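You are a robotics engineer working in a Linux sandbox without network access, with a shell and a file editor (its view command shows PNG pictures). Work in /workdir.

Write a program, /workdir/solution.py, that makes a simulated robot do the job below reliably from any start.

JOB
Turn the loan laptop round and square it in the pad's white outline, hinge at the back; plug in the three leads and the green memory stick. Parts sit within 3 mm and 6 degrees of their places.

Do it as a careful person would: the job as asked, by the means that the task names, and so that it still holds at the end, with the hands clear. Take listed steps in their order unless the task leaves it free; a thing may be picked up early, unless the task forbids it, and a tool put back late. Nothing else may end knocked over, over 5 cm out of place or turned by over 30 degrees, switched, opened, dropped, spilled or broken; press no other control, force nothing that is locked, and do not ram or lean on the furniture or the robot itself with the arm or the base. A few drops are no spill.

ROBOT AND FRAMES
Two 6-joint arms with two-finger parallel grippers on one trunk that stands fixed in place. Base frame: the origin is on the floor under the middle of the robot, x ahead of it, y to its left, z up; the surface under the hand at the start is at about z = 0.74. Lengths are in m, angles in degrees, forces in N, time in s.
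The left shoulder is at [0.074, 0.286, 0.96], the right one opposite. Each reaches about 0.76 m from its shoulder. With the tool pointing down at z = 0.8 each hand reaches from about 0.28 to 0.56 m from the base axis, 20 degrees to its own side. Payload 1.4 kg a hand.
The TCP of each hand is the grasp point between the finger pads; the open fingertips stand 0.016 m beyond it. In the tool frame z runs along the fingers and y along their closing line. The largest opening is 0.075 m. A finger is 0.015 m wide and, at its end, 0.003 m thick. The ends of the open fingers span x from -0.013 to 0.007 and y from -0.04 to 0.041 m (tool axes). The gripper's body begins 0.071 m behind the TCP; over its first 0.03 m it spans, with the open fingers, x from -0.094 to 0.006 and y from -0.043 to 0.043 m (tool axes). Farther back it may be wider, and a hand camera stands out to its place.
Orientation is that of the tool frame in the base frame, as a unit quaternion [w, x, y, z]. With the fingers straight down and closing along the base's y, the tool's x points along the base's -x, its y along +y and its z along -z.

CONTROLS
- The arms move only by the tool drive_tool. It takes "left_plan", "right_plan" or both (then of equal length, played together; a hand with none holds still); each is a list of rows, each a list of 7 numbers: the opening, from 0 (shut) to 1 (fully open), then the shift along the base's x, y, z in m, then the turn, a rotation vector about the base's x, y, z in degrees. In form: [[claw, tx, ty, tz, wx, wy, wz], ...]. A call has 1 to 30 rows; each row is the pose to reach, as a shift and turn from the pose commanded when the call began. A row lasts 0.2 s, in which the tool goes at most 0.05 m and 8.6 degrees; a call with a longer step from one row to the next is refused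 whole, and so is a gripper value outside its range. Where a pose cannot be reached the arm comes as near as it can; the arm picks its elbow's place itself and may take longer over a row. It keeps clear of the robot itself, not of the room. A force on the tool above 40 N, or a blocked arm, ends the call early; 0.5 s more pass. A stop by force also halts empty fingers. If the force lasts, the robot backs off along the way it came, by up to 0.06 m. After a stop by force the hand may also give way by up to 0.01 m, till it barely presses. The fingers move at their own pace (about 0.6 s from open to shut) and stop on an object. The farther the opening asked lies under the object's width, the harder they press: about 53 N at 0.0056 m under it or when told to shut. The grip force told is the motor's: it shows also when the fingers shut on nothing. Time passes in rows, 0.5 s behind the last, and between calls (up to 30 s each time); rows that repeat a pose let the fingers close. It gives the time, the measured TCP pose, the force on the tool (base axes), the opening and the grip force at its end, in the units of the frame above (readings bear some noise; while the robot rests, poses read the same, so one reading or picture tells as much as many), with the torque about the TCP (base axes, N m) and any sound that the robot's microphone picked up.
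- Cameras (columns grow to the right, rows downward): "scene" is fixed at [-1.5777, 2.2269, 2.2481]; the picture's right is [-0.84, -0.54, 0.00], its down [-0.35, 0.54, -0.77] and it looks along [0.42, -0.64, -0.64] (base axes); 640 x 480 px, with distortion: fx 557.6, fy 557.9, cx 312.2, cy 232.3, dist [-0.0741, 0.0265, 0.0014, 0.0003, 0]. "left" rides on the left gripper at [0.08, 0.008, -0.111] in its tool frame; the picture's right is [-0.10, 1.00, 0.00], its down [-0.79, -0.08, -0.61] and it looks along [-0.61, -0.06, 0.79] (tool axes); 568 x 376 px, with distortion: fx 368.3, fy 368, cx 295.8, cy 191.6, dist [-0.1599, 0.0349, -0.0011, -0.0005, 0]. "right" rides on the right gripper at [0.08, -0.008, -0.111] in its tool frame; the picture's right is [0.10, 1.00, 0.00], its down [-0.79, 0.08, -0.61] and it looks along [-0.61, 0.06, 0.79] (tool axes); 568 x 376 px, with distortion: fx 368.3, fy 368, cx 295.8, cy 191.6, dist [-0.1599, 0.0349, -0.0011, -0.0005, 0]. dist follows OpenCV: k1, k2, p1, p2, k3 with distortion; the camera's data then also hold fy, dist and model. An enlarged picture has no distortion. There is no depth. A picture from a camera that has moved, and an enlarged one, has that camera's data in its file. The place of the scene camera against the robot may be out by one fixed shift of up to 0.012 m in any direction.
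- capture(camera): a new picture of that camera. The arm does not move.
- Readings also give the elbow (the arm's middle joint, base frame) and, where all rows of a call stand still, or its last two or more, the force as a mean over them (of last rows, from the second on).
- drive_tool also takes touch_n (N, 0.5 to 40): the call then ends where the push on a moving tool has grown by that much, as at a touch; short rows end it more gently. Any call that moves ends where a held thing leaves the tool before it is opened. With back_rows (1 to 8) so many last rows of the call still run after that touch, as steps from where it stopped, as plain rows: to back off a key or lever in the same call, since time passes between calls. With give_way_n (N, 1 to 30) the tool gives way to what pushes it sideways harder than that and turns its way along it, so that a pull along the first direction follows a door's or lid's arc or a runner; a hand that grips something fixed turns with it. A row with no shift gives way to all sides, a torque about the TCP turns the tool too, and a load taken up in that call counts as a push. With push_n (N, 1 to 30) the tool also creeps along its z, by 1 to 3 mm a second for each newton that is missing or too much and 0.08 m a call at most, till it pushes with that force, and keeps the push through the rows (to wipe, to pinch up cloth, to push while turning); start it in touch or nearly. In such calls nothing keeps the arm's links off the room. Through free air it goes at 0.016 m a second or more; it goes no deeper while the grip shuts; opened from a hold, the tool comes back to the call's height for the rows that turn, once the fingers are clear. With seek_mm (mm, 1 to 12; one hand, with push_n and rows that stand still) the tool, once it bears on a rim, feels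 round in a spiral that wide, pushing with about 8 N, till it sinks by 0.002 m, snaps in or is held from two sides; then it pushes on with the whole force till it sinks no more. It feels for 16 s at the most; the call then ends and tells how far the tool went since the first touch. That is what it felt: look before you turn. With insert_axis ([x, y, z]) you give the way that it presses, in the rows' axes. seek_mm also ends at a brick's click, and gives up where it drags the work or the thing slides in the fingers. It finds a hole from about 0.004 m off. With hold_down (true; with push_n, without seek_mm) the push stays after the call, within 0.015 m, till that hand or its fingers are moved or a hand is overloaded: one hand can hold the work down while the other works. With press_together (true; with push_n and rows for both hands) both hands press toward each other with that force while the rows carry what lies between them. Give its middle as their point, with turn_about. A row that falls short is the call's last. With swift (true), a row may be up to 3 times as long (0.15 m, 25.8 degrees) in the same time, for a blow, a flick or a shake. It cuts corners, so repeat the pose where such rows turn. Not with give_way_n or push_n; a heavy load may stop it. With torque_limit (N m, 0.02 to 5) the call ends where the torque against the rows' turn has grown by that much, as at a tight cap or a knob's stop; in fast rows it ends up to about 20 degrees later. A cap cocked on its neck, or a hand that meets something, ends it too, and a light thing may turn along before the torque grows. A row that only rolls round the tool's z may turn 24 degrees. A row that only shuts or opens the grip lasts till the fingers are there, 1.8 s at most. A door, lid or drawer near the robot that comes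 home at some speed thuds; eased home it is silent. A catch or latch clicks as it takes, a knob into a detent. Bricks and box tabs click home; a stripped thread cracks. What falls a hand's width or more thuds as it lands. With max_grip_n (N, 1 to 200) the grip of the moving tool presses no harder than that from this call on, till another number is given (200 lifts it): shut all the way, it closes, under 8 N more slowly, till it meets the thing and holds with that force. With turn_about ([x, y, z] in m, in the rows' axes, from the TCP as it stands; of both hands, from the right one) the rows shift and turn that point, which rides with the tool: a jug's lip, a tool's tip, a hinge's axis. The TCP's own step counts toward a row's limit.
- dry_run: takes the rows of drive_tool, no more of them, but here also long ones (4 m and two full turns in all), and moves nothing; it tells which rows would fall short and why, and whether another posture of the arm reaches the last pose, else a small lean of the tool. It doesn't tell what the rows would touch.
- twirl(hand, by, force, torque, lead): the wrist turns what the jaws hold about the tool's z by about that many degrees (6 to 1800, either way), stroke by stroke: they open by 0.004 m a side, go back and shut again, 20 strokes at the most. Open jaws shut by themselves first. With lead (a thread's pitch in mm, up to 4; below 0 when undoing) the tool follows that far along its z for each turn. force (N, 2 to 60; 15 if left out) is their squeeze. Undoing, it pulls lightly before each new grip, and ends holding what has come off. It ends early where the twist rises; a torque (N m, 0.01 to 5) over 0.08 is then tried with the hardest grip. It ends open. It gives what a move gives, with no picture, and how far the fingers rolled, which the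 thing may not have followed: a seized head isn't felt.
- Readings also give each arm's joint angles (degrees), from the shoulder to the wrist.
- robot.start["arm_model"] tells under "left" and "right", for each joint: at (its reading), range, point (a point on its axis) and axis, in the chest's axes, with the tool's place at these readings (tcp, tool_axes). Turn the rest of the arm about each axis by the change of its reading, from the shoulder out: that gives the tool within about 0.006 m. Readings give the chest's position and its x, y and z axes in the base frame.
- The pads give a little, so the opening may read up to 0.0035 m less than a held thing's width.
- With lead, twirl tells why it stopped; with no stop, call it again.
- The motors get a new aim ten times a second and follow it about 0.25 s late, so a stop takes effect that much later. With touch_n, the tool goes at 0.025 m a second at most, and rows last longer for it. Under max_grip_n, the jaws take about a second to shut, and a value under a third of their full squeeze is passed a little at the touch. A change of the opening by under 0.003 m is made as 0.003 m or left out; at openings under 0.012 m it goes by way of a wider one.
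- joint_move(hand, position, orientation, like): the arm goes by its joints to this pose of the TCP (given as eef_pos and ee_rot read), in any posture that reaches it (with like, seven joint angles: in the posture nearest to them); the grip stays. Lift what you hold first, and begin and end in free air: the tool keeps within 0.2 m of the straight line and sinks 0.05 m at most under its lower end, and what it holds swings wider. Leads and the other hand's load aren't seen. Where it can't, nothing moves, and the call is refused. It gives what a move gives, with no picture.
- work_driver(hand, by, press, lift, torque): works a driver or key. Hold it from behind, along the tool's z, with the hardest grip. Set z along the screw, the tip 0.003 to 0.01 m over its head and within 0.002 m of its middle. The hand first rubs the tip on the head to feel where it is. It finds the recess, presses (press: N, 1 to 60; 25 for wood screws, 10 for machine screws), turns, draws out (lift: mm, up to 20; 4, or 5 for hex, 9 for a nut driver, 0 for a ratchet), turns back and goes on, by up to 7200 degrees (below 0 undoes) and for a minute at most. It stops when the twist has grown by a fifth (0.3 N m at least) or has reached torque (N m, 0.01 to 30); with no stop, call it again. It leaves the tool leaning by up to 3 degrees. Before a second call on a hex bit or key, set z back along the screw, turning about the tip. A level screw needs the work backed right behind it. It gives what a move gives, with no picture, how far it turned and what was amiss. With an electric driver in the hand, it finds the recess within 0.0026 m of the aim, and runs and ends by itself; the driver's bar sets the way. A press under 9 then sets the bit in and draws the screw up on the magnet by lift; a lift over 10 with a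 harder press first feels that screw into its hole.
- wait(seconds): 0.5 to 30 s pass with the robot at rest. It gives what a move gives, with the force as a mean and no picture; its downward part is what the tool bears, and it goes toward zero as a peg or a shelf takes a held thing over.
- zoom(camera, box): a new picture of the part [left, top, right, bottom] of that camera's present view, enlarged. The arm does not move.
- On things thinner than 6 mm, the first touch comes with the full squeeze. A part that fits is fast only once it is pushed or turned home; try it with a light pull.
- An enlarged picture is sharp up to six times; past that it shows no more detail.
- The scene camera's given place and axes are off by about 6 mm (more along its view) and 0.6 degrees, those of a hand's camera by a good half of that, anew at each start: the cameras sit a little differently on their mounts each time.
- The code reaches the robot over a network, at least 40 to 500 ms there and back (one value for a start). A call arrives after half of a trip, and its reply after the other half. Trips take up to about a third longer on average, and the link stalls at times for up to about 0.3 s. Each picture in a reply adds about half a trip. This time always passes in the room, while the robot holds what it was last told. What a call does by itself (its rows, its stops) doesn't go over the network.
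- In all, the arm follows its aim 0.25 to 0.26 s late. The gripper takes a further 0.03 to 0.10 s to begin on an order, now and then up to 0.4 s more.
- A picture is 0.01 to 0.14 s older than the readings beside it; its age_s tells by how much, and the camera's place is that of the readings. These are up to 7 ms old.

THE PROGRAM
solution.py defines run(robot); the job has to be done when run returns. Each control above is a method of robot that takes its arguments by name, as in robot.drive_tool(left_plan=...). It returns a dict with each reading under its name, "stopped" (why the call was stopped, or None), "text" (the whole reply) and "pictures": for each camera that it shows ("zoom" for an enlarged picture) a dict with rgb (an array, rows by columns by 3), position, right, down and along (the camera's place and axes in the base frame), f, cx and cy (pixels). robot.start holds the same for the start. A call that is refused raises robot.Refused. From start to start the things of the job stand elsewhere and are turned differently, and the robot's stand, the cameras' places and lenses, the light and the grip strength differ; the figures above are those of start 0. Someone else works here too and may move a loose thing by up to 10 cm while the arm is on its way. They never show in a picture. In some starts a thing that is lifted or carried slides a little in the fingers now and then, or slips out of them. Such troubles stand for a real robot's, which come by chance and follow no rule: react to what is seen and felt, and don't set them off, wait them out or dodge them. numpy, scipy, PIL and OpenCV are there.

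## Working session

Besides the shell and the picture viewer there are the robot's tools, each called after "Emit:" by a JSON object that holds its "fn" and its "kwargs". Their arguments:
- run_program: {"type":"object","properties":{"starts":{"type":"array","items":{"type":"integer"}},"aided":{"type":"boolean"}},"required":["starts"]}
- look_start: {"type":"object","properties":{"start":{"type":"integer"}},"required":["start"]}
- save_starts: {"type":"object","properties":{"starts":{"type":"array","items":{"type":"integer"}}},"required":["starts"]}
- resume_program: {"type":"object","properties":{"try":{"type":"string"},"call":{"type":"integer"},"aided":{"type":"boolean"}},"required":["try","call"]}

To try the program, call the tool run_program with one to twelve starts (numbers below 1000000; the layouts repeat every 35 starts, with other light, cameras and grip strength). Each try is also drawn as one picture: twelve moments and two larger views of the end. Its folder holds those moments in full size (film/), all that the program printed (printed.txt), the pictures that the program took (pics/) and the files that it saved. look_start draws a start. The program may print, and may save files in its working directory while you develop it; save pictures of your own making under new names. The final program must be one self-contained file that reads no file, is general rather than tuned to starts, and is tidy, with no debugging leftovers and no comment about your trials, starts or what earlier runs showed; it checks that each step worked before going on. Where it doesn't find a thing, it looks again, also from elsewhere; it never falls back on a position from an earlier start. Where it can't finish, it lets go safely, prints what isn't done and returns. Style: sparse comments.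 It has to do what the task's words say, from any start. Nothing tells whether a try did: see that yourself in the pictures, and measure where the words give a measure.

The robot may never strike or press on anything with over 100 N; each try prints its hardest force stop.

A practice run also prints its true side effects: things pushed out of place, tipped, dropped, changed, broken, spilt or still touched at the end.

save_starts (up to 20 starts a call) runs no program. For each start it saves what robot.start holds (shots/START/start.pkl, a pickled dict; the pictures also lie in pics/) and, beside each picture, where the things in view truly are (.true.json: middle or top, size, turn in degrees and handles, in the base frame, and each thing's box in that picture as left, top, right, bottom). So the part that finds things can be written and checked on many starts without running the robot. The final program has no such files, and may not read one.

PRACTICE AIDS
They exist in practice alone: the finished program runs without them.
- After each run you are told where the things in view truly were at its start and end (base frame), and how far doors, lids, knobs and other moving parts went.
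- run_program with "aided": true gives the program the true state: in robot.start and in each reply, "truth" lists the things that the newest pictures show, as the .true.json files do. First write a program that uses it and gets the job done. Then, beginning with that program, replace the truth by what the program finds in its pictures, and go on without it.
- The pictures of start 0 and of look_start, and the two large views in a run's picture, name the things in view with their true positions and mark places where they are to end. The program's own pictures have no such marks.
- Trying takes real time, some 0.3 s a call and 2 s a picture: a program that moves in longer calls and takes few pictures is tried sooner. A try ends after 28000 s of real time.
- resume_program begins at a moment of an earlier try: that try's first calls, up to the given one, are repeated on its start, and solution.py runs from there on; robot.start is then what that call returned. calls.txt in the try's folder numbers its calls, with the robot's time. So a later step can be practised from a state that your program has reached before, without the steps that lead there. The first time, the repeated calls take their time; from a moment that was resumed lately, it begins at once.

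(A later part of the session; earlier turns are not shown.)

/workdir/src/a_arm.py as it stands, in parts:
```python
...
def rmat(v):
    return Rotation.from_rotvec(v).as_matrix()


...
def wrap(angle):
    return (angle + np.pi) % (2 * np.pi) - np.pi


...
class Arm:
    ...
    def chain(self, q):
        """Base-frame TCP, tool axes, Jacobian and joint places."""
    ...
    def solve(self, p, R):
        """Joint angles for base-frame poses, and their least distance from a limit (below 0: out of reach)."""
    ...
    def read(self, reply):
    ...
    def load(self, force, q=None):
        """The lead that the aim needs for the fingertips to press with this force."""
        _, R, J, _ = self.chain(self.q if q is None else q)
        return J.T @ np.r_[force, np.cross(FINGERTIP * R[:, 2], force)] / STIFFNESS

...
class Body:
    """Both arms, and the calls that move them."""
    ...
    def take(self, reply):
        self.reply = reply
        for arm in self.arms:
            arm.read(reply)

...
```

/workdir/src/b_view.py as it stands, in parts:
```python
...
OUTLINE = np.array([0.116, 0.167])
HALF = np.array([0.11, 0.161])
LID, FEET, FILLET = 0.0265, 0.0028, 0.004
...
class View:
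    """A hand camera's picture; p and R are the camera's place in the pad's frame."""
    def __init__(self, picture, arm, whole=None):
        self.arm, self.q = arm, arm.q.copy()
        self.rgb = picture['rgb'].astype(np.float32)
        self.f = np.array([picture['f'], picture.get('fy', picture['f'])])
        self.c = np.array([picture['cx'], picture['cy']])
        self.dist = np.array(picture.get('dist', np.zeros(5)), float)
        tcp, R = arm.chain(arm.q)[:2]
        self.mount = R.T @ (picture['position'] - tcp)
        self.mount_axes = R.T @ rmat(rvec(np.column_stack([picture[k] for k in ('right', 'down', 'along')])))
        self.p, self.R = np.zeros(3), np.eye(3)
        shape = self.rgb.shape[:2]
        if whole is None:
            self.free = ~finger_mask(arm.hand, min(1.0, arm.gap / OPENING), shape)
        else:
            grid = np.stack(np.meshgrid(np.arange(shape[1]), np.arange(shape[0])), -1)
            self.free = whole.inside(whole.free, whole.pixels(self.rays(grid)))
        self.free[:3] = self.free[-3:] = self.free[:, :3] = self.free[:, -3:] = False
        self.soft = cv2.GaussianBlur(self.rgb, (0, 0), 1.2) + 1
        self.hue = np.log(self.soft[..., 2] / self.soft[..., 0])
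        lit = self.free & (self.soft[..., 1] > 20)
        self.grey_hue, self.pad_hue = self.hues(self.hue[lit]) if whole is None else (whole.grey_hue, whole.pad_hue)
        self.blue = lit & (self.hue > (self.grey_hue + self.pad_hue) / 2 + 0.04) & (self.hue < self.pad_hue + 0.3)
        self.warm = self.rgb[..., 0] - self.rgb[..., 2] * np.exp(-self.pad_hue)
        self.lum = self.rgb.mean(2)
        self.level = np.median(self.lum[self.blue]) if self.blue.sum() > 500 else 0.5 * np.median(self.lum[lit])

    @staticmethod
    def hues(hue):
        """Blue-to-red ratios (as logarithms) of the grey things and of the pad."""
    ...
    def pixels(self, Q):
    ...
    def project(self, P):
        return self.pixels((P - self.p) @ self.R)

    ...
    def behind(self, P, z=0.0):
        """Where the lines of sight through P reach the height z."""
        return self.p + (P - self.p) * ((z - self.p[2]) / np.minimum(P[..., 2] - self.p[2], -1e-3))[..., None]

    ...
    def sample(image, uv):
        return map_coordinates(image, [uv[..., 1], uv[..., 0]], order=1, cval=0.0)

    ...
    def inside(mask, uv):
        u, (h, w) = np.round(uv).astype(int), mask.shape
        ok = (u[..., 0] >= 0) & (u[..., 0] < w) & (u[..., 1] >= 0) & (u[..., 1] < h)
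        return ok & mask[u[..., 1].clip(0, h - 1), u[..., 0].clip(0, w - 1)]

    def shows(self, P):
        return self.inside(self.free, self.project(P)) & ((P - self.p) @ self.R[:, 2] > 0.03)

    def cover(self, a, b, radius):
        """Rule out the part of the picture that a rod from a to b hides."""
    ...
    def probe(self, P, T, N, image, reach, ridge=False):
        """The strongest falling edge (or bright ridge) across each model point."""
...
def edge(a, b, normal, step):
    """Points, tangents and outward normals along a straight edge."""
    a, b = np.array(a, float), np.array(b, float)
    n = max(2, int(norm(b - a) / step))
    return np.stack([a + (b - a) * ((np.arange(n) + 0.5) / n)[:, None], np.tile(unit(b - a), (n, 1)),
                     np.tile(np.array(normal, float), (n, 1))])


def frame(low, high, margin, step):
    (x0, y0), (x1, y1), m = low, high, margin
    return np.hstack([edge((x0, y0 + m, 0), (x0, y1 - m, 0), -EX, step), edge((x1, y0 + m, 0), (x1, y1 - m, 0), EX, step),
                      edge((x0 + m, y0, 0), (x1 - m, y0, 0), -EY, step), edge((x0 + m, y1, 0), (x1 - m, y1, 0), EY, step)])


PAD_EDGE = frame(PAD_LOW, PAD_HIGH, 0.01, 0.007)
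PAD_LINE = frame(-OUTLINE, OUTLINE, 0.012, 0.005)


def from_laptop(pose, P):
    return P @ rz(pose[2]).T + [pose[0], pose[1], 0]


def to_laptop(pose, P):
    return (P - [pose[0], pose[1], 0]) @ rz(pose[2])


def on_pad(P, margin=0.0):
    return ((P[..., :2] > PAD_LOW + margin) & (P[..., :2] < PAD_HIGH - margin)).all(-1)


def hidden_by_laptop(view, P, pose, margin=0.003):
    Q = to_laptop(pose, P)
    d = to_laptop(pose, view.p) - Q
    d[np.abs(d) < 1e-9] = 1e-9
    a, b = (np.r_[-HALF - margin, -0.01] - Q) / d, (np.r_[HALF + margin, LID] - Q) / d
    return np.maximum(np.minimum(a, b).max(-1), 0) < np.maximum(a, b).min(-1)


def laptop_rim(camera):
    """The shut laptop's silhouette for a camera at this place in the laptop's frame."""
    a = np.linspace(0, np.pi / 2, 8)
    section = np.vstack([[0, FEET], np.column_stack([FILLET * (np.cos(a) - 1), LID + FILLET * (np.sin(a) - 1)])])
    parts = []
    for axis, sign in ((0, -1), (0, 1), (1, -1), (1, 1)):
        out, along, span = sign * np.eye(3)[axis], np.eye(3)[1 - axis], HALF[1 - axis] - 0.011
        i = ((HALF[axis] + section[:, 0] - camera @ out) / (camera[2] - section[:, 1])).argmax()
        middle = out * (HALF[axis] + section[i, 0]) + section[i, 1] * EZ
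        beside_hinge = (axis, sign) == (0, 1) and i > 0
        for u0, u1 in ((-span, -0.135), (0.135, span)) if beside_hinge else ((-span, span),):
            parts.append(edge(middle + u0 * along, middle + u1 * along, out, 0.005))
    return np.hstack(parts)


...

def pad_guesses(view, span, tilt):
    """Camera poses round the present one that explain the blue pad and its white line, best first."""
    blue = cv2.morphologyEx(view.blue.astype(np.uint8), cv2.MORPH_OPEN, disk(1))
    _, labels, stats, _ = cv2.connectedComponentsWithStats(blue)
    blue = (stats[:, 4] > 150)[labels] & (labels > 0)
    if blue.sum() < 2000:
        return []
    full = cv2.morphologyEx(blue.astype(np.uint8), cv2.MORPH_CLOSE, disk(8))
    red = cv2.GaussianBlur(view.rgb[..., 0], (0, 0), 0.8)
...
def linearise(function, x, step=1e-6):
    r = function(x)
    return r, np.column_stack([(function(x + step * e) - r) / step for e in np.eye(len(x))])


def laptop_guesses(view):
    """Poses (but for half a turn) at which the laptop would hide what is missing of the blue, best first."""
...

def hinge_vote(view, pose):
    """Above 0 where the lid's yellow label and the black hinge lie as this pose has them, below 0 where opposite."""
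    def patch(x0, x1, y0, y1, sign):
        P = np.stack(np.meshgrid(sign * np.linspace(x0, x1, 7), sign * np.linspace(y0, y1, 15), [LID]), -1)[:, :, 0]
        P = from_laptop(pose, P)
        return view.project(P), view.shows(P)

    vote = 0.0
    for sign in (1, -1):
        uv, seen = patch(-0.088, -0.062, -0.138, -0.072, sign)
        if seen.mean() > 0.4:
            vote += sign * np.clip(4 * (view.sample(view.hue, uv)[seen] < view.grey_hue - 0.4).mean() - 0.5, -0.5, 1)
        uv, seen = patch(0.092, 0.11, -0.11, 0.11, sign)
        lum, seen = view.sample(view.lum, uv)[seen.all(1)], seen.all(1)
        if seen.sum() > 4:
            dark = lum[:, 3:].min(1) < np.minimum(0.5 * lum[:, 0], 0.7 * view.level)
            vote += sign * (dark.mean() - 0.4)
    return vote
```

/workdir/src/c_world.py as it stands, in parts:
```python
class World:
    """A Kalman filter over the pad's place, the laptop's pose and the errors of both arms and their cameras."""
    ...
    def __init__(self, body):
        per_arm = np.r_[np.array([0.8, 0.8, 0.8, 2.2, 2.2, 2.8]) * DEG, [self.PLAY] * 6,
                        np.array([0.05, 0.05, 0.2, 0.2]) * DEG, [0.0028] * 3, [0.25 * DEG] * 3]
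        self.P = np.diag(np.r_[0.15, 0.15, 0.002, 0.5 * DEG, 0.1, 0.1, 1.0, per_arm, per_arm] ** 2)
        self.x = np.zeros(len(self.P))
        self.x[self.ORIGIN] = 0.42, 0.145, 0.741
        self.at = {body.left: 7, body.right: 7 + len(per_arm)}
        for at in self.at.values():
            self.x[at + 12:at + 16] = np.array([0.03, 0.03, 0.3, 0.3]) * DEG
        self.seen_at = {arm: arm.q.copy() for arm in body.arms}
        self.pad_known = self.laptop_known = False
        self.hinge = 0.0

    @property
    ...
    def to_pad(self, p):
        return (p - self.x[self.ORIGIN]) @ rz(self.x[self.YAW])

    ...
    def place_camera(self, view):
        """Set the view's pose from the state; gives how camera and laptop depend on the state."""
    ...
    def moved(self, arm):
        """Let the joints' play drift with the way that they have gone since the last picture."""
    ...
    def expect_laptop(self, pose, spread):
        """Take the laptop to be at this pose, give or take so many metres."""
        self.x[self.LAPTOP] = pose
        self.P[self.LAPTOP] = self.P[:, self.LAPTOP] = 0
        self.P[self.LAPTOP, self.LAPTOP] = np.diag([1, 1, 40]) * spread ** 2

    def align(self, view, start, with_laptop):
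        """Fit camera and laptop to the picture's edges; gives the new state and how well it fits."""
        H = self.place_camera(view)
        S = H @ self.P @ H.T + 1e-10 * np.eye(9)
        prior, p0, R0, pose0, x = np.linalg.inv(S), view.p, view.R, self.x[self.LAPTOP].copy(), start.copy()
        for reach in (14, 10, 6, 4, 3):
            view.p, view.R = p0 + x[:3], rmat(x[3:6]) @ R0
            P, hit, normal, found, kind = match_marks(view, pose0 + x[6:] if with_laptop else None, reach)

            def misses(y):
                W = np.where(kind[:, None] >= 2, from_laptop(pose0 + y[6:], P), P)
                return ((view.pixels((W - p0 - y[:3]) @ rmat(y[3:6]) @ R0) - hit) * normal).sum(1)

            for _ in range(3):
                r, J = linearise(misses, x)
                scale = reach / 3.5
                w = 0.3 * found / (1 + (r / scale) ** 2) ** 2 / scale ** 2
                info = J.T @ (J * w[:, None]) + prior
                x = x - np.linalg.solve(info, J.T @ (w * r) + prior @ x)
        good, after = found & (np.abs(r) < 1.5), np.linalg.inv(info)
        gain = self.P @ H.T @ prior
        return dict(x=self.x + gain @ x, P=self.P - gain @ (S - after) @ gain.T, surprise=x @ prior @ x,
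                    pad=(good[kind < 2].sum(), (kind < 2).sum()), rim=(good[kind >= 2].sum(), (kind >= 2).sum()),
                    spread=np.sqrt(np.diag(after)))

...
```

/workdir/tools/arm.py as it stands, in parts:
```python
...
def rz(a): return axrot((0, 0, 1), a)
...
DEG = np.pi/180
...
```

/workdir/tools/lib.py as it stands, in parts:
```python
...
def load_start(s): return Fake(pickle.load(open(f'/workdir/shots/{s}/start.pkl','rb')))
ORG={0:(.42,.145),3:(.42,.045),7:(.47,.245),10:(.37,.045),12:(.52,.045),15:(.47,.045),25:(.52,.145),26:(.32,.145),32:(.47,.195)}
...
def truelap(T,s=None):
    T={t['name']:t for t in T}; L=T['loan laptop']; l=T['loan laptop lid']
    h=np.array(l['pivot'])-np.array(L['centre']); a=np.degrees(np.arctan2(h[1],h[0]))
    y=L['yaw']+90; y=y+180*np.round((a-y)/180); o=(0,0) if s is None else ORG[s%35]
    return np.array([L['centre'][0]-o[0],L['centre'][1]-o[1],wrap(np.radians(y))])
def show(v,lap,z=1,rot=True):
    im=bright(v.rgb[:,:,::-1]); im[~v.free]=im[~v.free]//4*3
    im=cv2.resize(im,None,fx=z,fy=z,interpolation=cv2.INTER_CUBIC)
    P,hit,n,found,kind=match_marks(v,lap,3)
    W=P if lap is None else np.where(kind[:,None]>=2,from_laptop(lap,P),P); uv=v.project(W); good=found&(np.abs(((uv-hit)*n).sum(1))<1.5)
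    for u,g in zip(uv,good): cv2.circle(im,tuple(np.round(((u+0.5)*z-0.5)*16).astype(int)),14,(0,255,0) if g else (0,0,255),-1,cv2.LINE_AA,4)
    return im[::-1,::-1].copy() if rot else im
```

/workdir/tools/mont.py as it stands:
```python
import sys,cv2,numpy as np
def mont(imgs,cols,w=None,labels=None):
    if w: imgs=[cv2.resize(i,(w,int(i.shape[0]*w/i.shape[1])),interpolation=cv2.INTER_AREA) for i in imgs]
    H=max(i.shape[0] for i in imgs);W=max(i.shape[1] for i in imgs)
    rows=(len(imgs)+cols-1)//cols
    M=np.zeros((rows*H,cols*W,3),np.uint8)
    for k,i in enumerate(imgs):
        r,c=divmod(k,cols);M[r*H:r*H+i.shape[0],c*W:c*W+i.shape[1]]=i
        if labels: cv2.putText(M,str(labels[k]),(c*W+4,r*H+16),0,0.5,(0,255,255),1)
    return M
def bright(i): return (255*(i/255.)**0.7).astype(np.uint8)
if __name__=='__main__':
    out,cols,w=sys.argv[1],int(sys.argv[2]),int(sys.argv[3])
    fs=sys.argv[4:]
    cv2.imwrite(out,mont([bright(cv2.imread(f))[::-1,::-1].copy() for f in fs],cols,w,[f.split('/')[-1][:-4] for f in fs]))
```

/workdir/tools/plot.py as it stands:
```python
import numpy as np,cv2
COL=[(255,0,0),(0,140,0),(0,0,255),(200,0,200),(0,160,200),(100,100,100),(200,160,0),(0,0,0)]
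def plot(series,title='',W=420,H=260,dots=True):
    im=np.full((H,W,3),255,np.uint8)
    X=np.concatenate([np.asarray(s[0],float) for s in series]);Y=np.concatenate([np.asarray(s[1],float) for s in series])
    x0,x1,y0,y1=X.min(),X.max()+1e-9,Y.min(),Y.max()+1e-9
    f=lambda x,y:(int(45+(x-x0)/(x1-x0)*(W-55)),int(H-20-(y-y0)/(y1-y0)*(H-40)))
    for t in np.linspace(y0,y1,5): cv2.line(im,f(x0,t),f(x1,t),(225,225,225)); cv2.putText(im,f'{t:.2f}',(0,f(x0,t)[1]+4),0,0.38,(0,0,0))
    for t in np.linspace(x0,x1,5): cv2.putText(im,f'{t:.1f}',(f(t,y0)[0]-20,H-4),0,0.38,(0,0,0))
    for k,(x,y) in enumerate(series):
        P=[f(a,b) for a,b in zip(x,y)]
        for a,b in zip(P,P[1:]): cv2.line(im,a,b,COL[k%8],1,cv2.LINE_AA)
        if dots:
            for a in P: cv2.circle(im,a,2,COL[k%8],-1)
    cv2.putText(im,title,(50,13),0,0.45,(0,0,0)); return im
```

View /workdir/view/m.png

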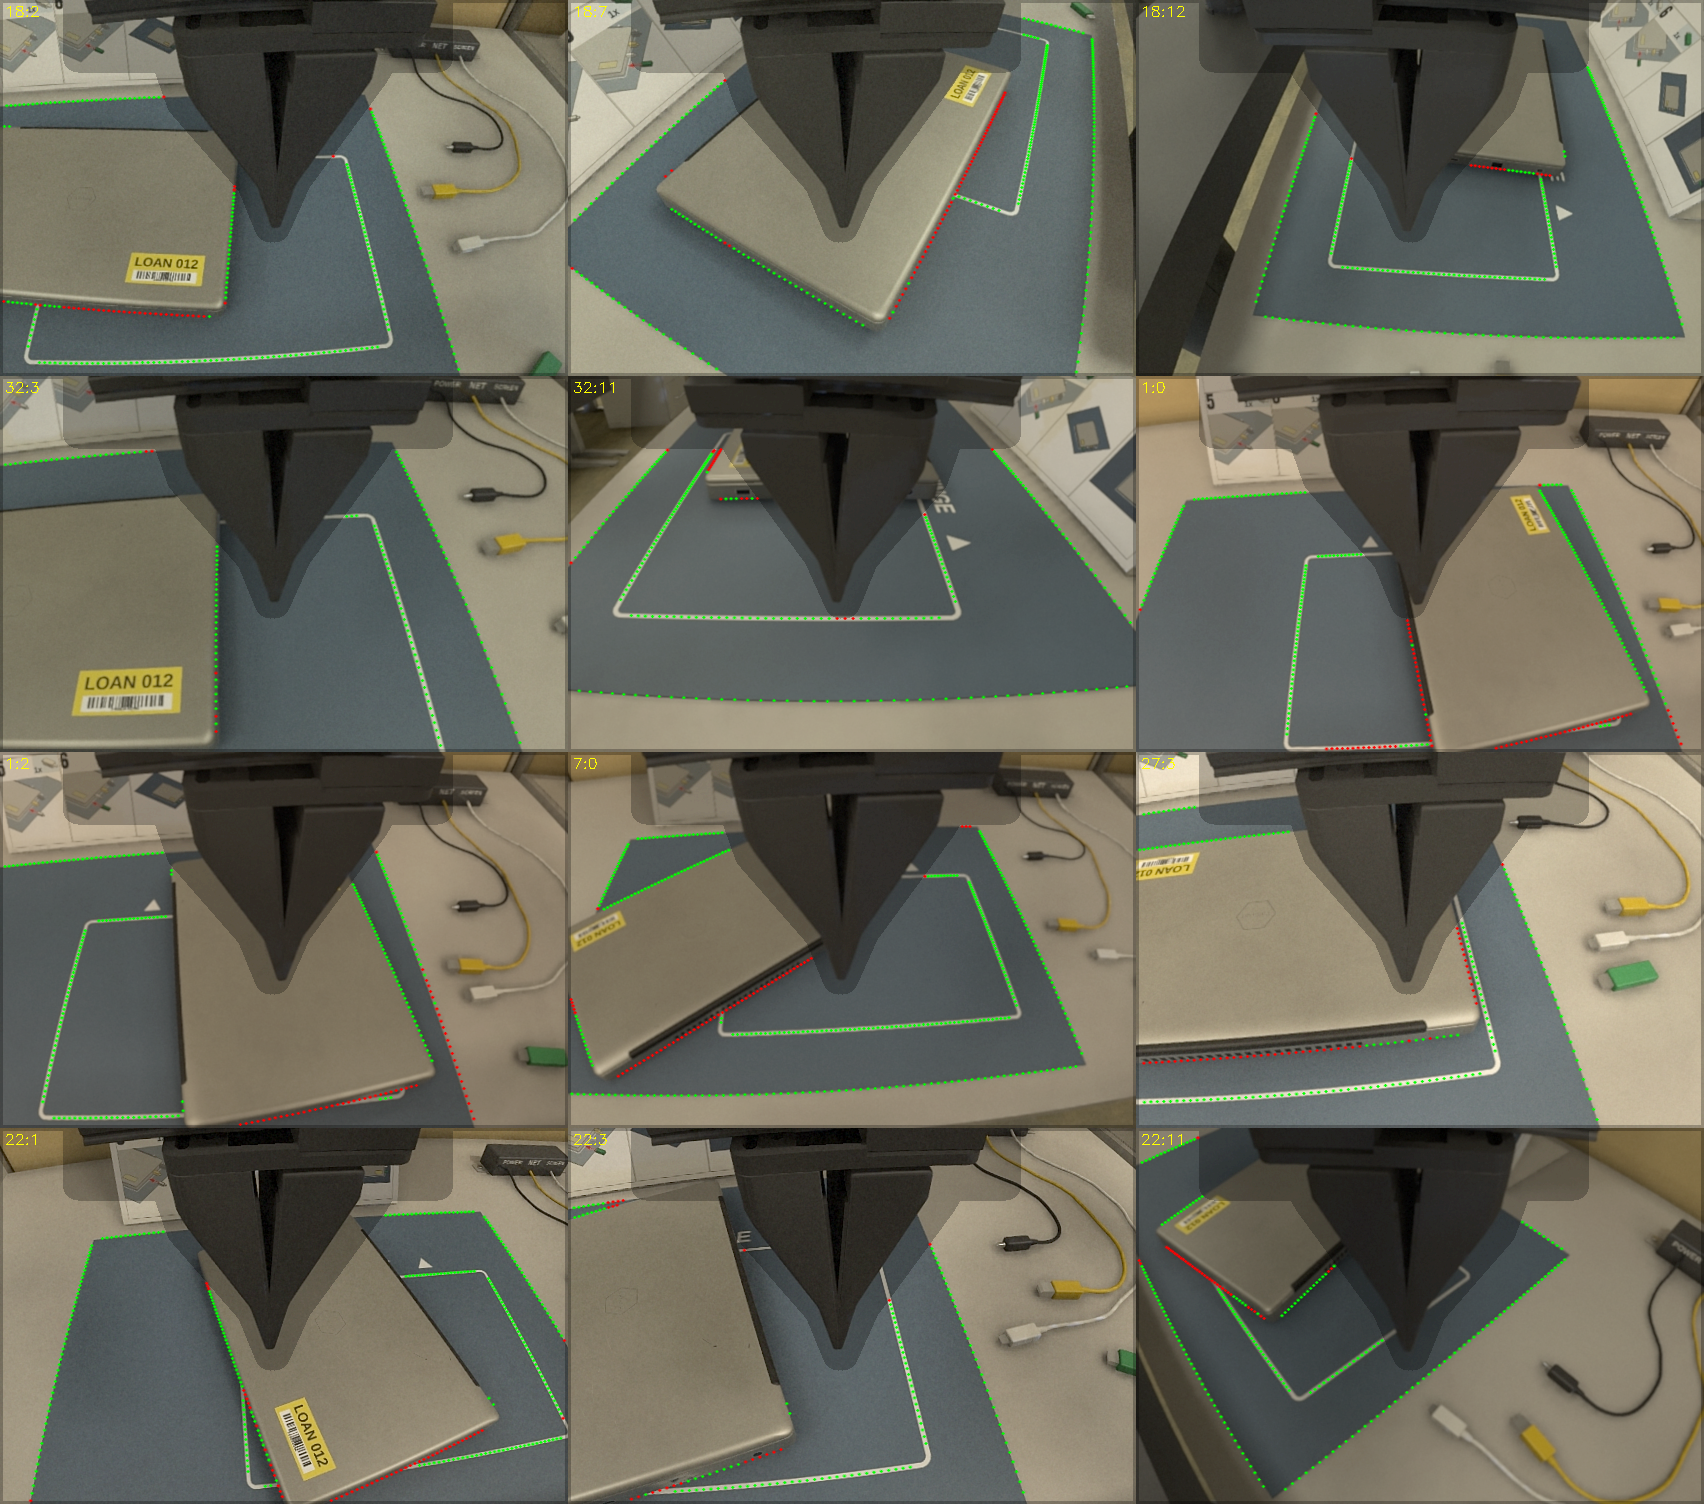

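```bash
cd /workdir; cat > /tmp/a.py <<'E'
from lib import *
from plot import plot
B=pickle.load(open('view/ba.pkl','rb')); ims=[];lab=[]
for s in B:
    log=pickle.load(open(f'runs/006_start{s}/log.pkl','rb')); b=Body(load_start(s)); k=0; lap=B[s]['lap']; cnt=0
    for l in log:
        if l['what']=='go': b.take(l['res'])
        if l['what']!='cap': continue
        a=b.left if l['hand']=='left' else b.right
        v=View(l['res']['pictures'][a.hand],a); v.p,v.R=B[s]['views'][k]['p'],B[s]['views'][k]['R']; k+=1
        c=to_laptop(lap,v.p)
        for axis,sign in ((0,-1),(0,1),(1,-1),(1,1)):
            out,al=sign*np.eye(3)[axis],np.eye(3)[1-axis]; d=c@out-HALF[axis]
            if d<0.03: continue
            u=np.linspace(-HALF[1-axis],HALF[1-axis],270); z=np.linspace(0.036,-0.012,97)
            P=from_laptop(lap,out*HALF[axis]+u[None,:,None]*al+z[:,None,None]*EZ)
            ok=v.shows(P)
            if ok[40].mean()<0.5 or (k+s)%2: continue
            uv=v.project(P).astype(np.float32); im=cv2.remap(v.rgb,uv[...,0],uv[...,1],cv2.INTER_LINEAR); im=bright(np.clip(im*1.2,0,255)[:,:,::-1]).copy()
            for zz in (0,0.0028,0.0195,0.0265): r=int(round((0.036-zz)/0.0005)); im[r,:12]=im[r,130:136]=im[r,-12:]=(0,0,255)
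            ims.append(im); lab.append(f'{s} {"xy"[axis]}{sign} el{np.degrees(np.arctan2(c[2],d)):.0f}')
print(len(ims)); cv2.imwrite('view/m.png',mont(ims[:48],6,None,lab))
E
./py /tmp/a.py
```

```text
38
```

View /workdir/view/m.png

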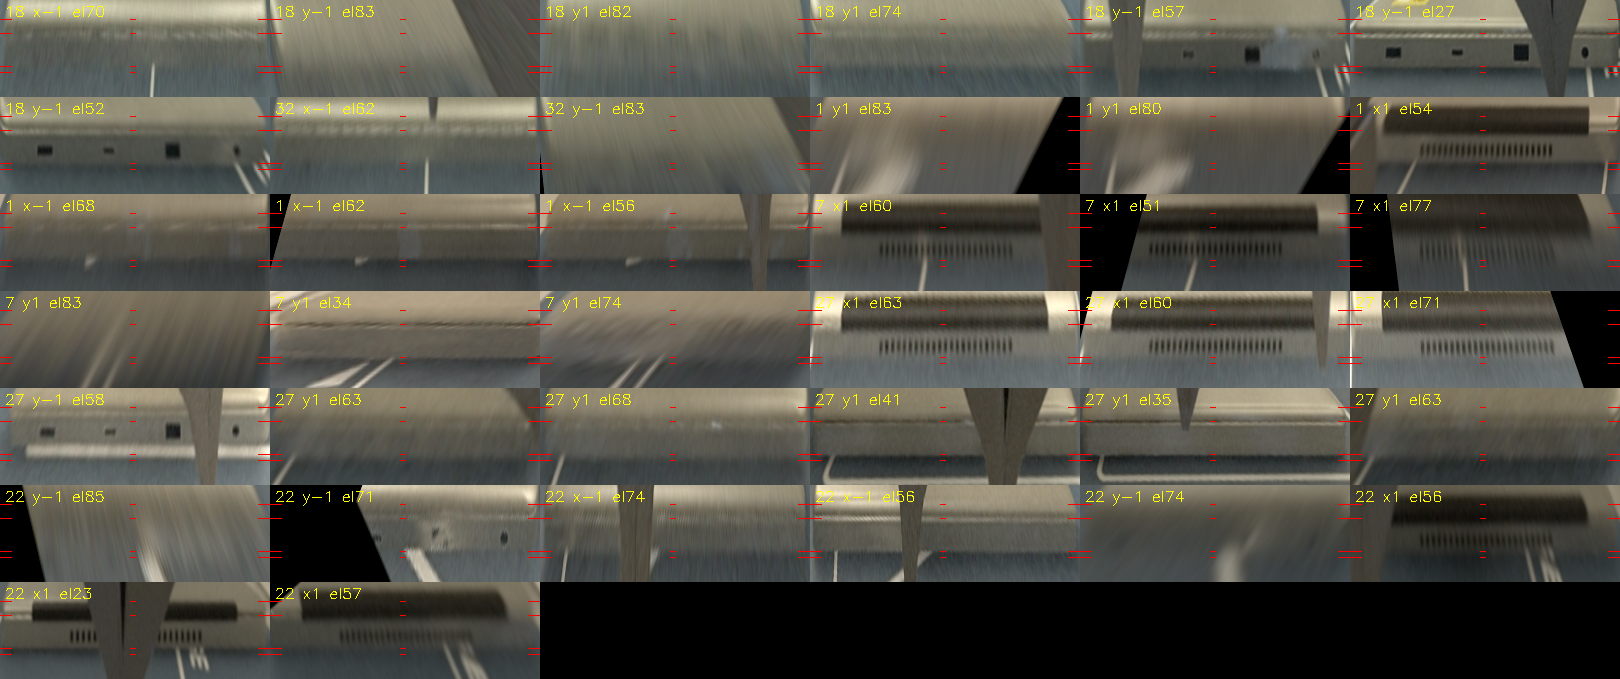

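```bash
cd /workdir; cat > /tmp/a.py <<'E'
from lib import *
B=pickle.load(open('view/ba.pkl','rb')); ims=[];lab=[]
def half(prof,xs,lo,hi):
    g=np.gradient(gaussian_filter1d(prof,2)); m=(xs>lo)&(xs<hi); i=np.abs(g*m).argmax(); return xs[i]*1000
for s in B:
    log=pickle.load(open(f'runs/006_start{s}/log.pkl','rb')); b=Body(load_start(s)); k=0; lap=B[s]['lap']; L=[];Bar=[];best=None
    for l in log:
        if l['what']=='go': b.take(l['res'])
        if l['what']!='cap': continue
        a=b.left if l['hand']=='left' else b.right
        v=View(l['res']['pictures'][a.hand],a); v.p,v.R=B[s]['views'][k]['p'],B[s]['views'][k]['R']; k+=1
        c=to_laptop(lap,v.p)
        xs=np.arange(-0.125,0.125,0.00025); ys=np.arange(-0.175,0.175,0.00025)
        P=from_laptop(lap,np.stack(np.broadcast_arrays(xs[:,None],ys[None],LID),-1)); uv=v.project(P).astype(np.float32); ok=v.shows(P)
        im=cv2.remap(v.rgb,uv[...,0],uv[...,1],cv2.INTER_LINEAR)
        if best is None or ok.mean()*min(1,c[2]/norm(c))**3>best[0]: best=ok.mean()*min(1,c[2]/norm(c))**3,im
        yel=im[...,0]-im[...,2]*np.exp(-v.grey_hue); X=lambda a,b:(xs>a)&(xs<b); Y=lambda a,b:(ys>a)&(ys<b)
        if ok[X(-.095,-.055)][:,Y(-.145,-.065)].all() and c[2]>0.2:
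            px=yel[:,Y(-.135,-.075)].mean(1); py=yel[X(-.085,-.065)].mean(0)
            L.append([half(px,xs,-.1,-.088),half(px,xs,-.062,-.05),half(py,ys,-.15,-.137),half(py,ys,-.073,-.06)])
        okb=ok[X(.09,.115)].all(0)&Y(-.09,.09)
        if okb.sum()>200 and c[2]>0.15:
            p=im[...,1][:,okb].mean(1); g=np.gradient(gaussian_filter1d(p,2)); m=(xs>0.09)&(xs<0.12); i=(g*m).argmin(); j=(g*m).argmax()
            e=im[...,1][X(.103,.107)].mean(0)
            Bar.append(f"{np.degrees(np.arctan2(c[0]-0.105,c[2]-LID)):.0f}:{xs[i]*1000:.1f}/{xs[j]*1000:.1f}")
    print(s,np.mean(L,0),np.std(L,0),len(L),' '.join(Bar)); ims.append(bright(best[1][::-1,::-1,::-1]))
cv2.imwrite('view/m.png',mont(ims,3,560))
E
./py /tmp/a.py
```

```text
18 [ -89.8  -60.1 -140.7  -70.7] [1.1 0.2 1.  1.1] 6 -43:103.5/107.5 -47:103.0/107.0 -46:103.3/107.0 -51:101.8/105.5 -24:104.0/108.5 -21:104.0/108.8 -39:103.8/107.5 -29:103.8/108.3 -30:103.8/108.3 -24:104.0/108.5 -27:104.0/108.0 -22:104.3/108.5 -44:103.3/107.3
32 [ -90.2  -59.2 -140.8  -70.9] [0.8 0.2 0.7 1. ] 4 -50:103.8/108.5 -53:103.8/108.3 -49:103.3/106.8 -13:104.5/109.5 -34:104.8/108.8 -32:104.8/108.8 -34:104.8/108.5
1 [ -90.9  -59.8 -139.8  -69.3] [1.9 0.3 0.5 0.5] 9 7:104.8/110.5 30:105.5/115.0 -9:104.5/109.3 -14:104.0/108.8 40:105.8/117.3 22:105.3/113.5 8:104.5/110.8 4:104.8/110.3 -22:104.3/108.8 -45:103.0/106.8 -49:103.0/107.0 -43:100.8/104.5 -59:102.3/106.5 -44:104.0/107.8
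7 [ -88.9  -59.7 -139.9  -69.7] [0.9 0.2 0.1 0.1] 3 33:106.5/116.0 24:106.3/114.3 42:106.5/118.3 42:105.8/117.8 15:105.5/112.5 -12:105.0/110.0 -22:105.0/109.5
27 [ -91.   -59.7 -140.   -69.1] [1.8 0.3 1.5 1.1] 4 30:105.8/115.5 31:106.0/115.8 32:105.8/116.0 23:105.5/114.0 22:105.5/114.0
22 [ -89.4  -60.4 -140.1  -70.4] [1.1 0.1 0.1 0.1] 2 -36:103.3/107.5 -1:104.5/110.3 1:104.3/110.0 -47:103.3/107.0 -26:103.5/108.5 -17:104.0/109.3 -9:104.3/109.8 14:105.3/112.3 44:106.8/119.0 37:106.5/117.0 55:107.5/119.8 36:106.0/116.3
```

View /workdir/view/m.png

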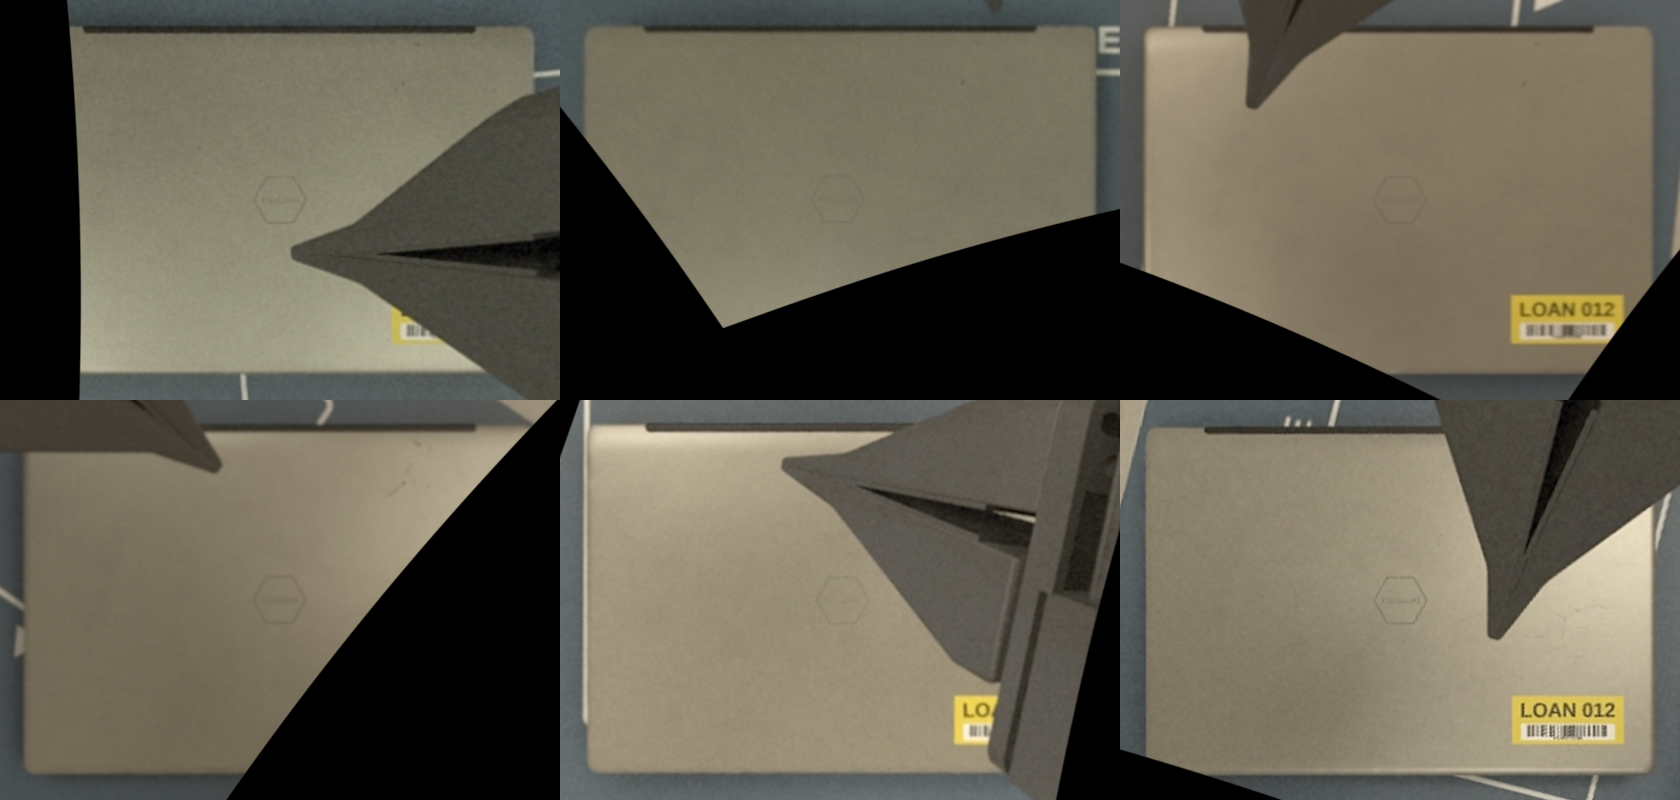

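```bash
cd /workdir; python3 - <<'E'
s=open('src/b_view.py').read()
a=s.index("def laptop_rim(camera):"); b=s.index("def pad_guesses(")
new='''def laptop_edges(camera):
    """The shut laptop's edges, by kind, for a camera at this place in the laptop's frame."""
    a = np.linspace(0, np.pi / 2, 8)
    section = np.vstack([[0, FEET], np.column_stack([FILLET * (np.cos(a) - 1), LID + FILLET * (np.sin(a) - 1)])])
    edges = [(HINGE, HINGE_EDGE), (LABEL, LABEL_EDGE)]
    for axis, sign in ((0, -1), (0, 1), (1, -1), (1, 1)):
        out, along, span = sign * np.eye(3)[axis], np.eye(3)[1 - axis], HALF[1 - axis] - 0.011
        i = ((HALF[axis] + section[:, 0] - camera @ out) / (camera[2] - section[:, 1])).argmax()
        middle = out * (HALF[axis] + section[i, 0]) + section[i, 1] * EZ
        beside_hinge = (axis, sign) == (0, 1) and i > 0
        for u0, u1 in ((-span, -0.13), (0.13, span)) if beside_hinge else ((-span, span),):
            edges.append((TOP if i else FOOT, edge(middle + u0 * along, middle + u1 * along, out, 0.005)))
    return edges


def match_marks(view, pose, reach):
    """Pair the pad's and the laptop's edges with the picture: points, hits, normals, whether found, kinds."""
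    parts = []
    for kind, (P, T, N) in [(RIM, PAD_EDGE), (LINE, PAD_LINE)] + laptop_edges(to_laptop(pose, view.p)):
        W = P
        if kind > LINE:
            W, T, N = from_laptop(pose, P), T @ rz(pose[2]).T, N @ rz(pose[2]).T
        seen = view.shows(W)
        if kind <= LINE:
            seen &= ~hidden_by_laptop(view, W, pose)
        elif kind in (TOP, FOOT):
            ground, gap = view.behind(W), 0.002 + 4 * norm(W - view.p, axis=1) / view.f[0]
            seen &= on_pad(ground, 0.008) & (np.abs((np.abs(ground[:, :2] + gap[:, None] * N[:, :2] / 2)
                                                     - OUTLINE).max(1)) > gap)
        P, W, T, N = P[seen], W[seen], T[seen], N[seen]
        image, least = {RIM: (view.warm, 0.2), LINE: (view.lum, 0.25), TOP: (view.warm, 0.12), FOOT: (view.tint, 0.1),
                        HINGE: (view.lum, 0.25), LABEL: (view.yellow, 0.2)}[kind]
        hit, normal, scale, strength = view.probe(W, T, -N if kind == RIM else N, image, reach, kind == LINE)
        found = strength > least * view.level
        if kind == LINE:
            aside = (0.003 * scale + 4)[:, None] * normal
            found &= view.inside(view.blue, hit + aside) | view.inside(view.blue, hit - aside)
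        elif kind == HINGE:
            found &= view.sample(view.lum, hit + 2 * normal) < 0.65 * view.sample(view.lum, hit - 4 * normal)
            found &= ~view.inside(view.blue, hit - 4 * normal)
        elif kind != LABEL:
            found &= view.inside(view.blue, hit + 4.5 * normal)
        parts.append((P, hit, normal, found, np.full(len(P), kind)))
    return [np.concatenate(column) for column in zip(*parts)]


'''
s=s[:a]+new+s[b:]
s=s.replace('''PAD_LINE = frame(-OUTLINE, OUTLINE, 0.012, 0.005)
''','''PAD_LINE = frame(-OUTLINE, OUTLINE, 0.012, 0.005)
LABEL_EDGE = frame((-0.09, -0.14), (-0.06, -0.07), 0.003, 0.005) + np.array([LID * EZ, 0 * EZ, 0 * EZ])[:, None]
HINGE_EDGE = edge((0.1046, -0.115, LID - 0.0012), (0.1046, 0.115, LID - 0.0012), EX, 0.007)
RIM, LINE, TOP, HINGE, LABEL, FOOT = range(6)
''')
s=s.replace('''np.median(self.lum[lit])
''','''np.median(self.lum[lit])
        self.yellow = self.rgb[..., 0] - self.rgb[..., 2] * np.exp(-self.grey_hue)
        self.tint = self.level * np.log((self.rgb[..., 0] + 3) / (self.rgb[..., 2] + 3))
''')
open('src/b_view.py','w').write(s)

s=open('src/c_world.py').read()
a=s.index("    def align(self")
s=s[:a]+'''    def align(self, view, start):
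        """Fit camera and laptop to the picture's edges; gives the new state and how well it fits."""
        H = self.place_camera(view)
        S = H @ self.P @ H.T + 1e-10 * np.eye(9)
        prior, p0, R0, pose0, x = np.linalg.inv(S), view.p, view.R, self.laptop, np.r_[start, 0, 0, 0]
        for reach in (14, 10, 6, 4, 3):
            view.p, view.R = p0 + x[:3], rmat(x[3:6]) @ R0
            P, hit, normal, found, kind = match_marks(view, pose0 + x[6:], reach)

            def misses(y):
                W = np.where(kind[:, None] > LINE, from_laptop(pose0 + y[6:], P), P)
                return ((view.pixels((W - p0 - y[:3]) @ rmat(y[3:6]) @ R0) - hit) * normal).sum(1)

            for _ in range(3):
                r, J = linearise(misses, x)
                scale = reach / 3.5
                w = np.where(kind == FOOT, 0.05, 0.2) * found / (1 + (r / scale) ** 2) ** 2 / scale ** 2
                info = J.T @ (J * w[:, None]) + prior
                x = x - np.linalg.solve(info, J.T @ (w * r) + prior @ x)
        good, after, gain = found & (np.abs(r) < 1.6), np.linalg.inv(info), self.P @ H.T @ prior
        pad, laptop = kind <= LINE, (kind > LINE) & (good | (kind != FOOT))
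        sound = x @ prior @ x < 70 and all(good[part].sum() + 4 > 0.7 * part.sum() for part in (pad, laptop))
        return dict(x=self.x + gain @ x, P=self.P - gain @ (S - after) @ gain.T, sound=sound, pad=good[pad].sum(),
                    laptop=good[laptop].sum(), score=2 * good.sum() - (pad | laptop).sum())

    def accept(self, view, fit):
        self.x, self.P = fit['x'], (fit['P'] + fit['P'].T) / 2
        self.place_camera(view)

    def spread(self):
        """How unsure the laptop's corners are, in metres."""
        return np.sqrt(np.diag(self.P)[self.LAPTOP] @ [1, 1, 0.03])

    def observe(self, view, other):
        """Take in a picture; tells whether it agrees with the state that comes of it."""
        self.moved(view.arm)
        H = self.place_camera(view)
        tcp, R, _, P = other.chain(other.q)
        for a, b, radius in ((P[2], P[3], 0.05), (P[3], tcp - 0.09 * R[:, 2], 0.07), (tcp - 0.06 * R[:, 2], tcp, 0.04),
                             (tcp + R @ [0.08, 0, -0.11], tcp + R @ [-0.06, 0, -0.09], 0.05)):
            view.cover(self.to_pad(a), self.to_pad(b), radius)
        if self.found:
            self.P[self.LAPTOP, self.LAPTOP] += np.diag([1, 1, 40]) * 0.0003 ** 2
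            fit = self.align(view, np.zeros(6))
            if fit['sound'] and fit['pad'] + fit['laptop'] > 20:
                self.accept(view, fit)
                return True
        x, P = self.x.copy(), self.P.copy()
        starts, fits = [np.zeros(6)], []
        if (H @ P @ H.T)[3:6, 3:6].trace() > (1.2 * DEG) ** 2:
            self.place_camera(view)
            starts += pad_guesses(view, 0.04 if self.found else 0.2, 2.5 * DEG)
        for start in starts:
            self.place_camera(view)
            view.p, view.R = view.p + start[:3], rmat(start[3:]) @ view.R
            for pose in [x[self.LAPTOP]] * self.found + laptop_guesses(view):
                for turn in (0, np.pi):
                    self.expect_laptop(pose + [0, 0, turn], 0.015 if self.found else 0.02)
                    fits.append(self.align(view, start))
        self.x, self.P = x, P
        self.place_camera(view)
        fits.sort(key=lambda fit: -fit['score'])
        if not fits or not fits[0]['sound'] or fits[0]['pad'] < 30 or fits[0]['laptop'] < 35:
            return False
        for rival in fits[1:]:
            if abs(wrap(rival['x'][6] - fits[0]['x'][6])) > 0.5 and rival['score'] > fits[0]['score'] - 20:
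                return False
        self.accept(view, fits[0])
        self.found = True
        return True
'''
s=s.replace('''        self.pad_known = self.laptop_known = False
        self.hinge = 0.0
''','''        self.found = False
''')
open('src/c_world.py','w').write(s)
s=open('src/b_view.py').read()
s=s[:s.index("\n\ndef hinge_vote")]
open('src/b_view.py','w').write(s)
s=open('tools/lib.py').read()
s=s.replace("kind[:,None]>=2","kind[:,None]>LINE")
open('tools/lib.py','w').write(s)
E
cat > tools/t_track.py <<'E'
from lib import *
for s in (18,32,1,7,27,22):
    log=pickle.load(open(f'runs/006_start{s}/log.pkl','rb')); b=Body(load_start(s)); w=World(b); out=[]
    for l in log:
        if l['what']=='go': b.take(l['res'])
        if l['what']!='cap': continue
        a=b.left if l['hand']=='left' else b.right; o=b.right if a is b.left else b.left
        t=time.time(); v=View(l['res']['pictures'][a.hand],a); w.place_camera(v); p0,R0=v.p,v.R
        if w.found: w.expect_laptop(w.laptop+np.random.randn(3)*[.005,.005,.03],0.01)
        ok=w.observe(v,o)
        try: T=truelap(l['res']['truth'],s)
        except Exception: pass
        e=w.laptop-T
        out.append(f"{a.hand[0]}{int(ok)} {norm(v.p-p0)*1000:.0f} [{e[0]*1000:.1f},{e[1]*1000:.1f},{wrap(e[2])/DEG:.1f}]s{w.spread()*1000:.1f} t{time.time()-t:.1f}")
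    print(s,(w.x[:3]-[*ORG[s],.741])*1000,w.x[3]/DEG); print(' | '.join(out))
E
./py tools/t_track.py
```

```text
18 [ 4.6 -2.6  2.3] -0.18080340419263755
l1 45 [-0.3,0.6,-0.0]s1.1 t0.8 | l1 2 [-0.2,0.8,-0.1]s1.0 t0.1 | l1 1 [-0.2,1.0,0.0]s1.3 t0.1 | l1 0 [-0.1,1.4,0.0]s1.6 t0.1 | l1 1 [-0.3,0.8,-0.1]s1.0 t0.1 | l1 4 [0.6,0.2,0.1]s1.5 t0.1 | l1 2 [0.8,-1.4,0.1]s10.0 t0.1 | l1 2 [-0.4,0.8,-0.3]s1.1 t0.1 | l1 1 [0.1,0.4,0.1]s1.2 t0.1 | l1 2 [0.7,0.7,-0.2]s1.5 t0.1 | l1 1 [0.9,0.4,-0.1]s2.0 t0.1 | r1 2 [0.1,0.6,0.0]s1.7 t0.1 | r1 1 [0.5,0.3,-0.1]s2.8 t0.1 | r1 1 [0.6,0.5,-0.0]s1.7 t0.1 | r1 2 [0.6,-0.1,-0.2]s2.2 t0.1 | r1 1 [0.9,0.5,-0.3]s3.4 t0.1 | r1 1 [-0.0,-0.3,-0.3]s2.8 t0.1 | r1 3 [0.5,-0.0,-0.1]s2.4 t0.1 | r1 1 [-0.3,-2.4,1.0]s17.9 t0.0 | r1 2 [0.3,0.3,-0.1]s2.3 t0.0
32 [-2.4 -1.4  0.3] 0.02473633847172424
l1 72 [0.1,0.2,-0.2]s1.3 t0.7 | l1 1 [0.3,0.0,-0.3]s1.1 t0.1 | l1 1 [0.1,0.4,-0.1]s1.7 t0.1 | l1 1 [0.5,0.7,-0.4]s1.8 t0.1 | l1 1 [0.2,-0.0,-0.4]s1.2 t0.1 | l1 5 [0.7,0.2,-0.2]s1.4 t0.1 | l1 0 [0.6,-0.1,-0.4]s0.8 t0.1 | l1 1 [0.9,-0.7,-0.4]s1.3 t0.1 | l1 0 [0.6,-0.5,-0.2]s1.3 t0.1 | l1 1 [0.8,-0.3,-0.2]s1.5 t0.1 | r0 0 [-1.4,10.2,2.2]s17.9 t0.8 | r0 0 [2.7,13.8,5.1]s17.9 t0.7 | r1 16 [0.2,10.6,-0.1]s10.9 t0.1 | r1 4 [1.0,16.3,1.1]s17.9 t0.1 | r1 2 [-0.6,10.9,0.3]s10.5 t0.1
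1 [0.7 0.8 2.2] 0.3104629113135208
l1 68 [1.2,0.1,0.3]s1.5 t0.7 | l1 1 [0.6,0.8,0.3]s1.3 t0.1 | l1 1 [2.3,0.3,0.4]s1.5 t0.1 | l1 0 [11.3,1.4,0.5]s10.0 t0.1 | l1 1 [20.1,3.1,0.4]s9.9 t0.1 | l1 7 [23.2,3.8,-4.1]s17.9 t0.0 | l1 2 [21.9,3.6,-0.1]s3.5 t0.1 | l1 2 [26.6,1.9,-0.4]s14.7 t0.0 | l1 0 [32.1,3.8,0.3]s3.0 t0.1 | l1 1 [32.0,3.8,0.4]s2.9 t0.1 | l1 1 [38.0,3.8,0.3]s2.9 t0.1 | r1 5 [38.7,4.5,0.4]s3.3 t0.1 | r1 3 [33.4,3.8,0.3]s2.9 t0.1 | r1 2 [0.9,1.9,0.1]s1.5 t0.3 | r1 1 [0.7,1.7,0.3]s1.8 t0.1 | r1 1 [0.4,0.4,0.3]s0.9 t0.1 | r1 2 [0.7,-0.8,-0.1]s2.7 t0.1 | r1 3 [0.6,-0.4,0.3]s1.7 t0.1 | r1 2 [1.2,0.3,0.2]s1.3 t0.1 | r1 3 [6.1,0.8,0.1]s2.6 t0.1
7 [-4.8 -2.9  1.5] -0.10296155611248976
l1 111 [-0.0,0.9,0.2]s1.6 t0.7 | l1 2 [-0.1,0.3,0.2]s1.0 t0.1 | l1 2 [0.5,-1.1,0.4]s2.0 t0.1 | l1 1 [0.3,0.1,0.4]s2.0 t0.1 | l1 1 [0.1,0.1,0.1]s0.8 t0.1 | l1 4 [1.3,0.2,0.3]s1.0 t0.1 | l1 1 [0.6,-2.2,0.4]s1.7 t0.1 | l1 2 [0.8,0.0,0.1]s1.0 t0.1 | l1 1 [0.8,-0.0,0.1]s1.3 t0.1 | l1 2 [1.5,1.9,0.2]s2.2 t0.3 | l1 1 [-1.1,-7.2,5.1]s11.2 t0.1 | r0 0 [-3.6,-0.4,7.7]s17.9 t1.3 | r0 0 [-10.6,-0.1,6.9]s17.9 t0.9 | r0 0 [-9.8,-9.2,3.7]s17.9 t0.9 | r0 0 [-19.2,-10.6,4.6]s17.9 t1.1
27 [-2.1 -2.   0.4] -0.1883414279894707
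l1 50 [-0.8,-0.4,0.3]s1.5 t0.6 | l1 2 [-0.8,-1.2,0.2]s1.2 t0.1 | l1 2 [-0.5,0.7,0.3]s1.5 t0.1 | l1 1 [-0.5,0.1,0.3]s1.7 t0.1 | l1 1 [-0.9,-0.7,0.2]s1.4 t0.0 | l1 2 [0.9,-11.0,0.3]s3.6 t0.0 | l1 1 [-0.3,-17.4,0.3]s3.7 t0.0 | l1 1 [-0.1,-0.7,0.4]s1.3 t0.0 | l1 2 [0.2,-1.0,0.1]s1.8 t0.3 | l1 2 [0.1,-1.0,0.2]s1.0 t0.0 | r1 5 [4.0,11.4,3.0]s14.2 t0.0 | r1 6 [0.2,17.2,0.3]s10.1 t0.0 | r1 2 [-0.0,15.2,0.3]s10.0 t0.1 | r1 2 [-0.0,17.4,0.2]s10.1 t0.1 | r1 1 [-0.1,9.9,0.2]s10.1 t0.1 | r1 1 [-1.2,6.7,-0.0]s5.4 t0.1 | r1 3 [0.0,-0.8,0.3]s1.4 t0.1 | r1 2 [8.3,-2.6,2.1]s14.4 t0.0 | r1 2 [-0.5,-1.3,0.3]s1.8 t0.0
22 [-5.3 -3.2  2.7] -0.7789744882131155
l1 46 [-0.4,0.4,0.4]s1.3 t0.6 | l1 1 [-0.4,0.2,0.2]s1.2 t0.1 | l1 2 [-0.4,-0.2,0.3]s1.2 t0.1 | l1 1 [-0.8,0.1,0.5]s1.4 t0.0 | l1 1 [0.7,0.7,0.4]s1.3 t0.1 | l1 3 [-0.0,0.6,0.4]s1.7 t0.0 | l1 2 [0.3,0.1,0.4]s0.9 t0.0 | l1 2 [0.0,0.6,0.3]s1.2 t0.0 | l1 0 [-0.3,-0.3,0.4]s1.3 t0.1 | l1 0 [0.1,0.3,0.5]s0.9 t0.1 | l1 1 [-0.3,-0.1,0.4]s1.3 t0.1 | r0 0 [-10.3,-2.1,3.8]s17.9 t0.9 | r1 8 [0.6,-0.6,0.8]s4.2 t0.0 | r1 2 [0.6,-0.4,0.4]s1.9 t0.1 | r1 2 [0.7,-0.7,1.0]s4.6 t0.1 | r1 2 [10.5,1.3,1.4]s13.2 t0.0 | r1 2 [6.4,-0.1,-0.1]s10.5 t0.0 | r1 3 [0.3,-0.5,0.7]s2.1 t0.0 | r1 1 [-3.5,0.1,-0.3]s17.9 t0.0 | r1 2 [2.1,0.2,0.2]s10.1 t0.0
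```

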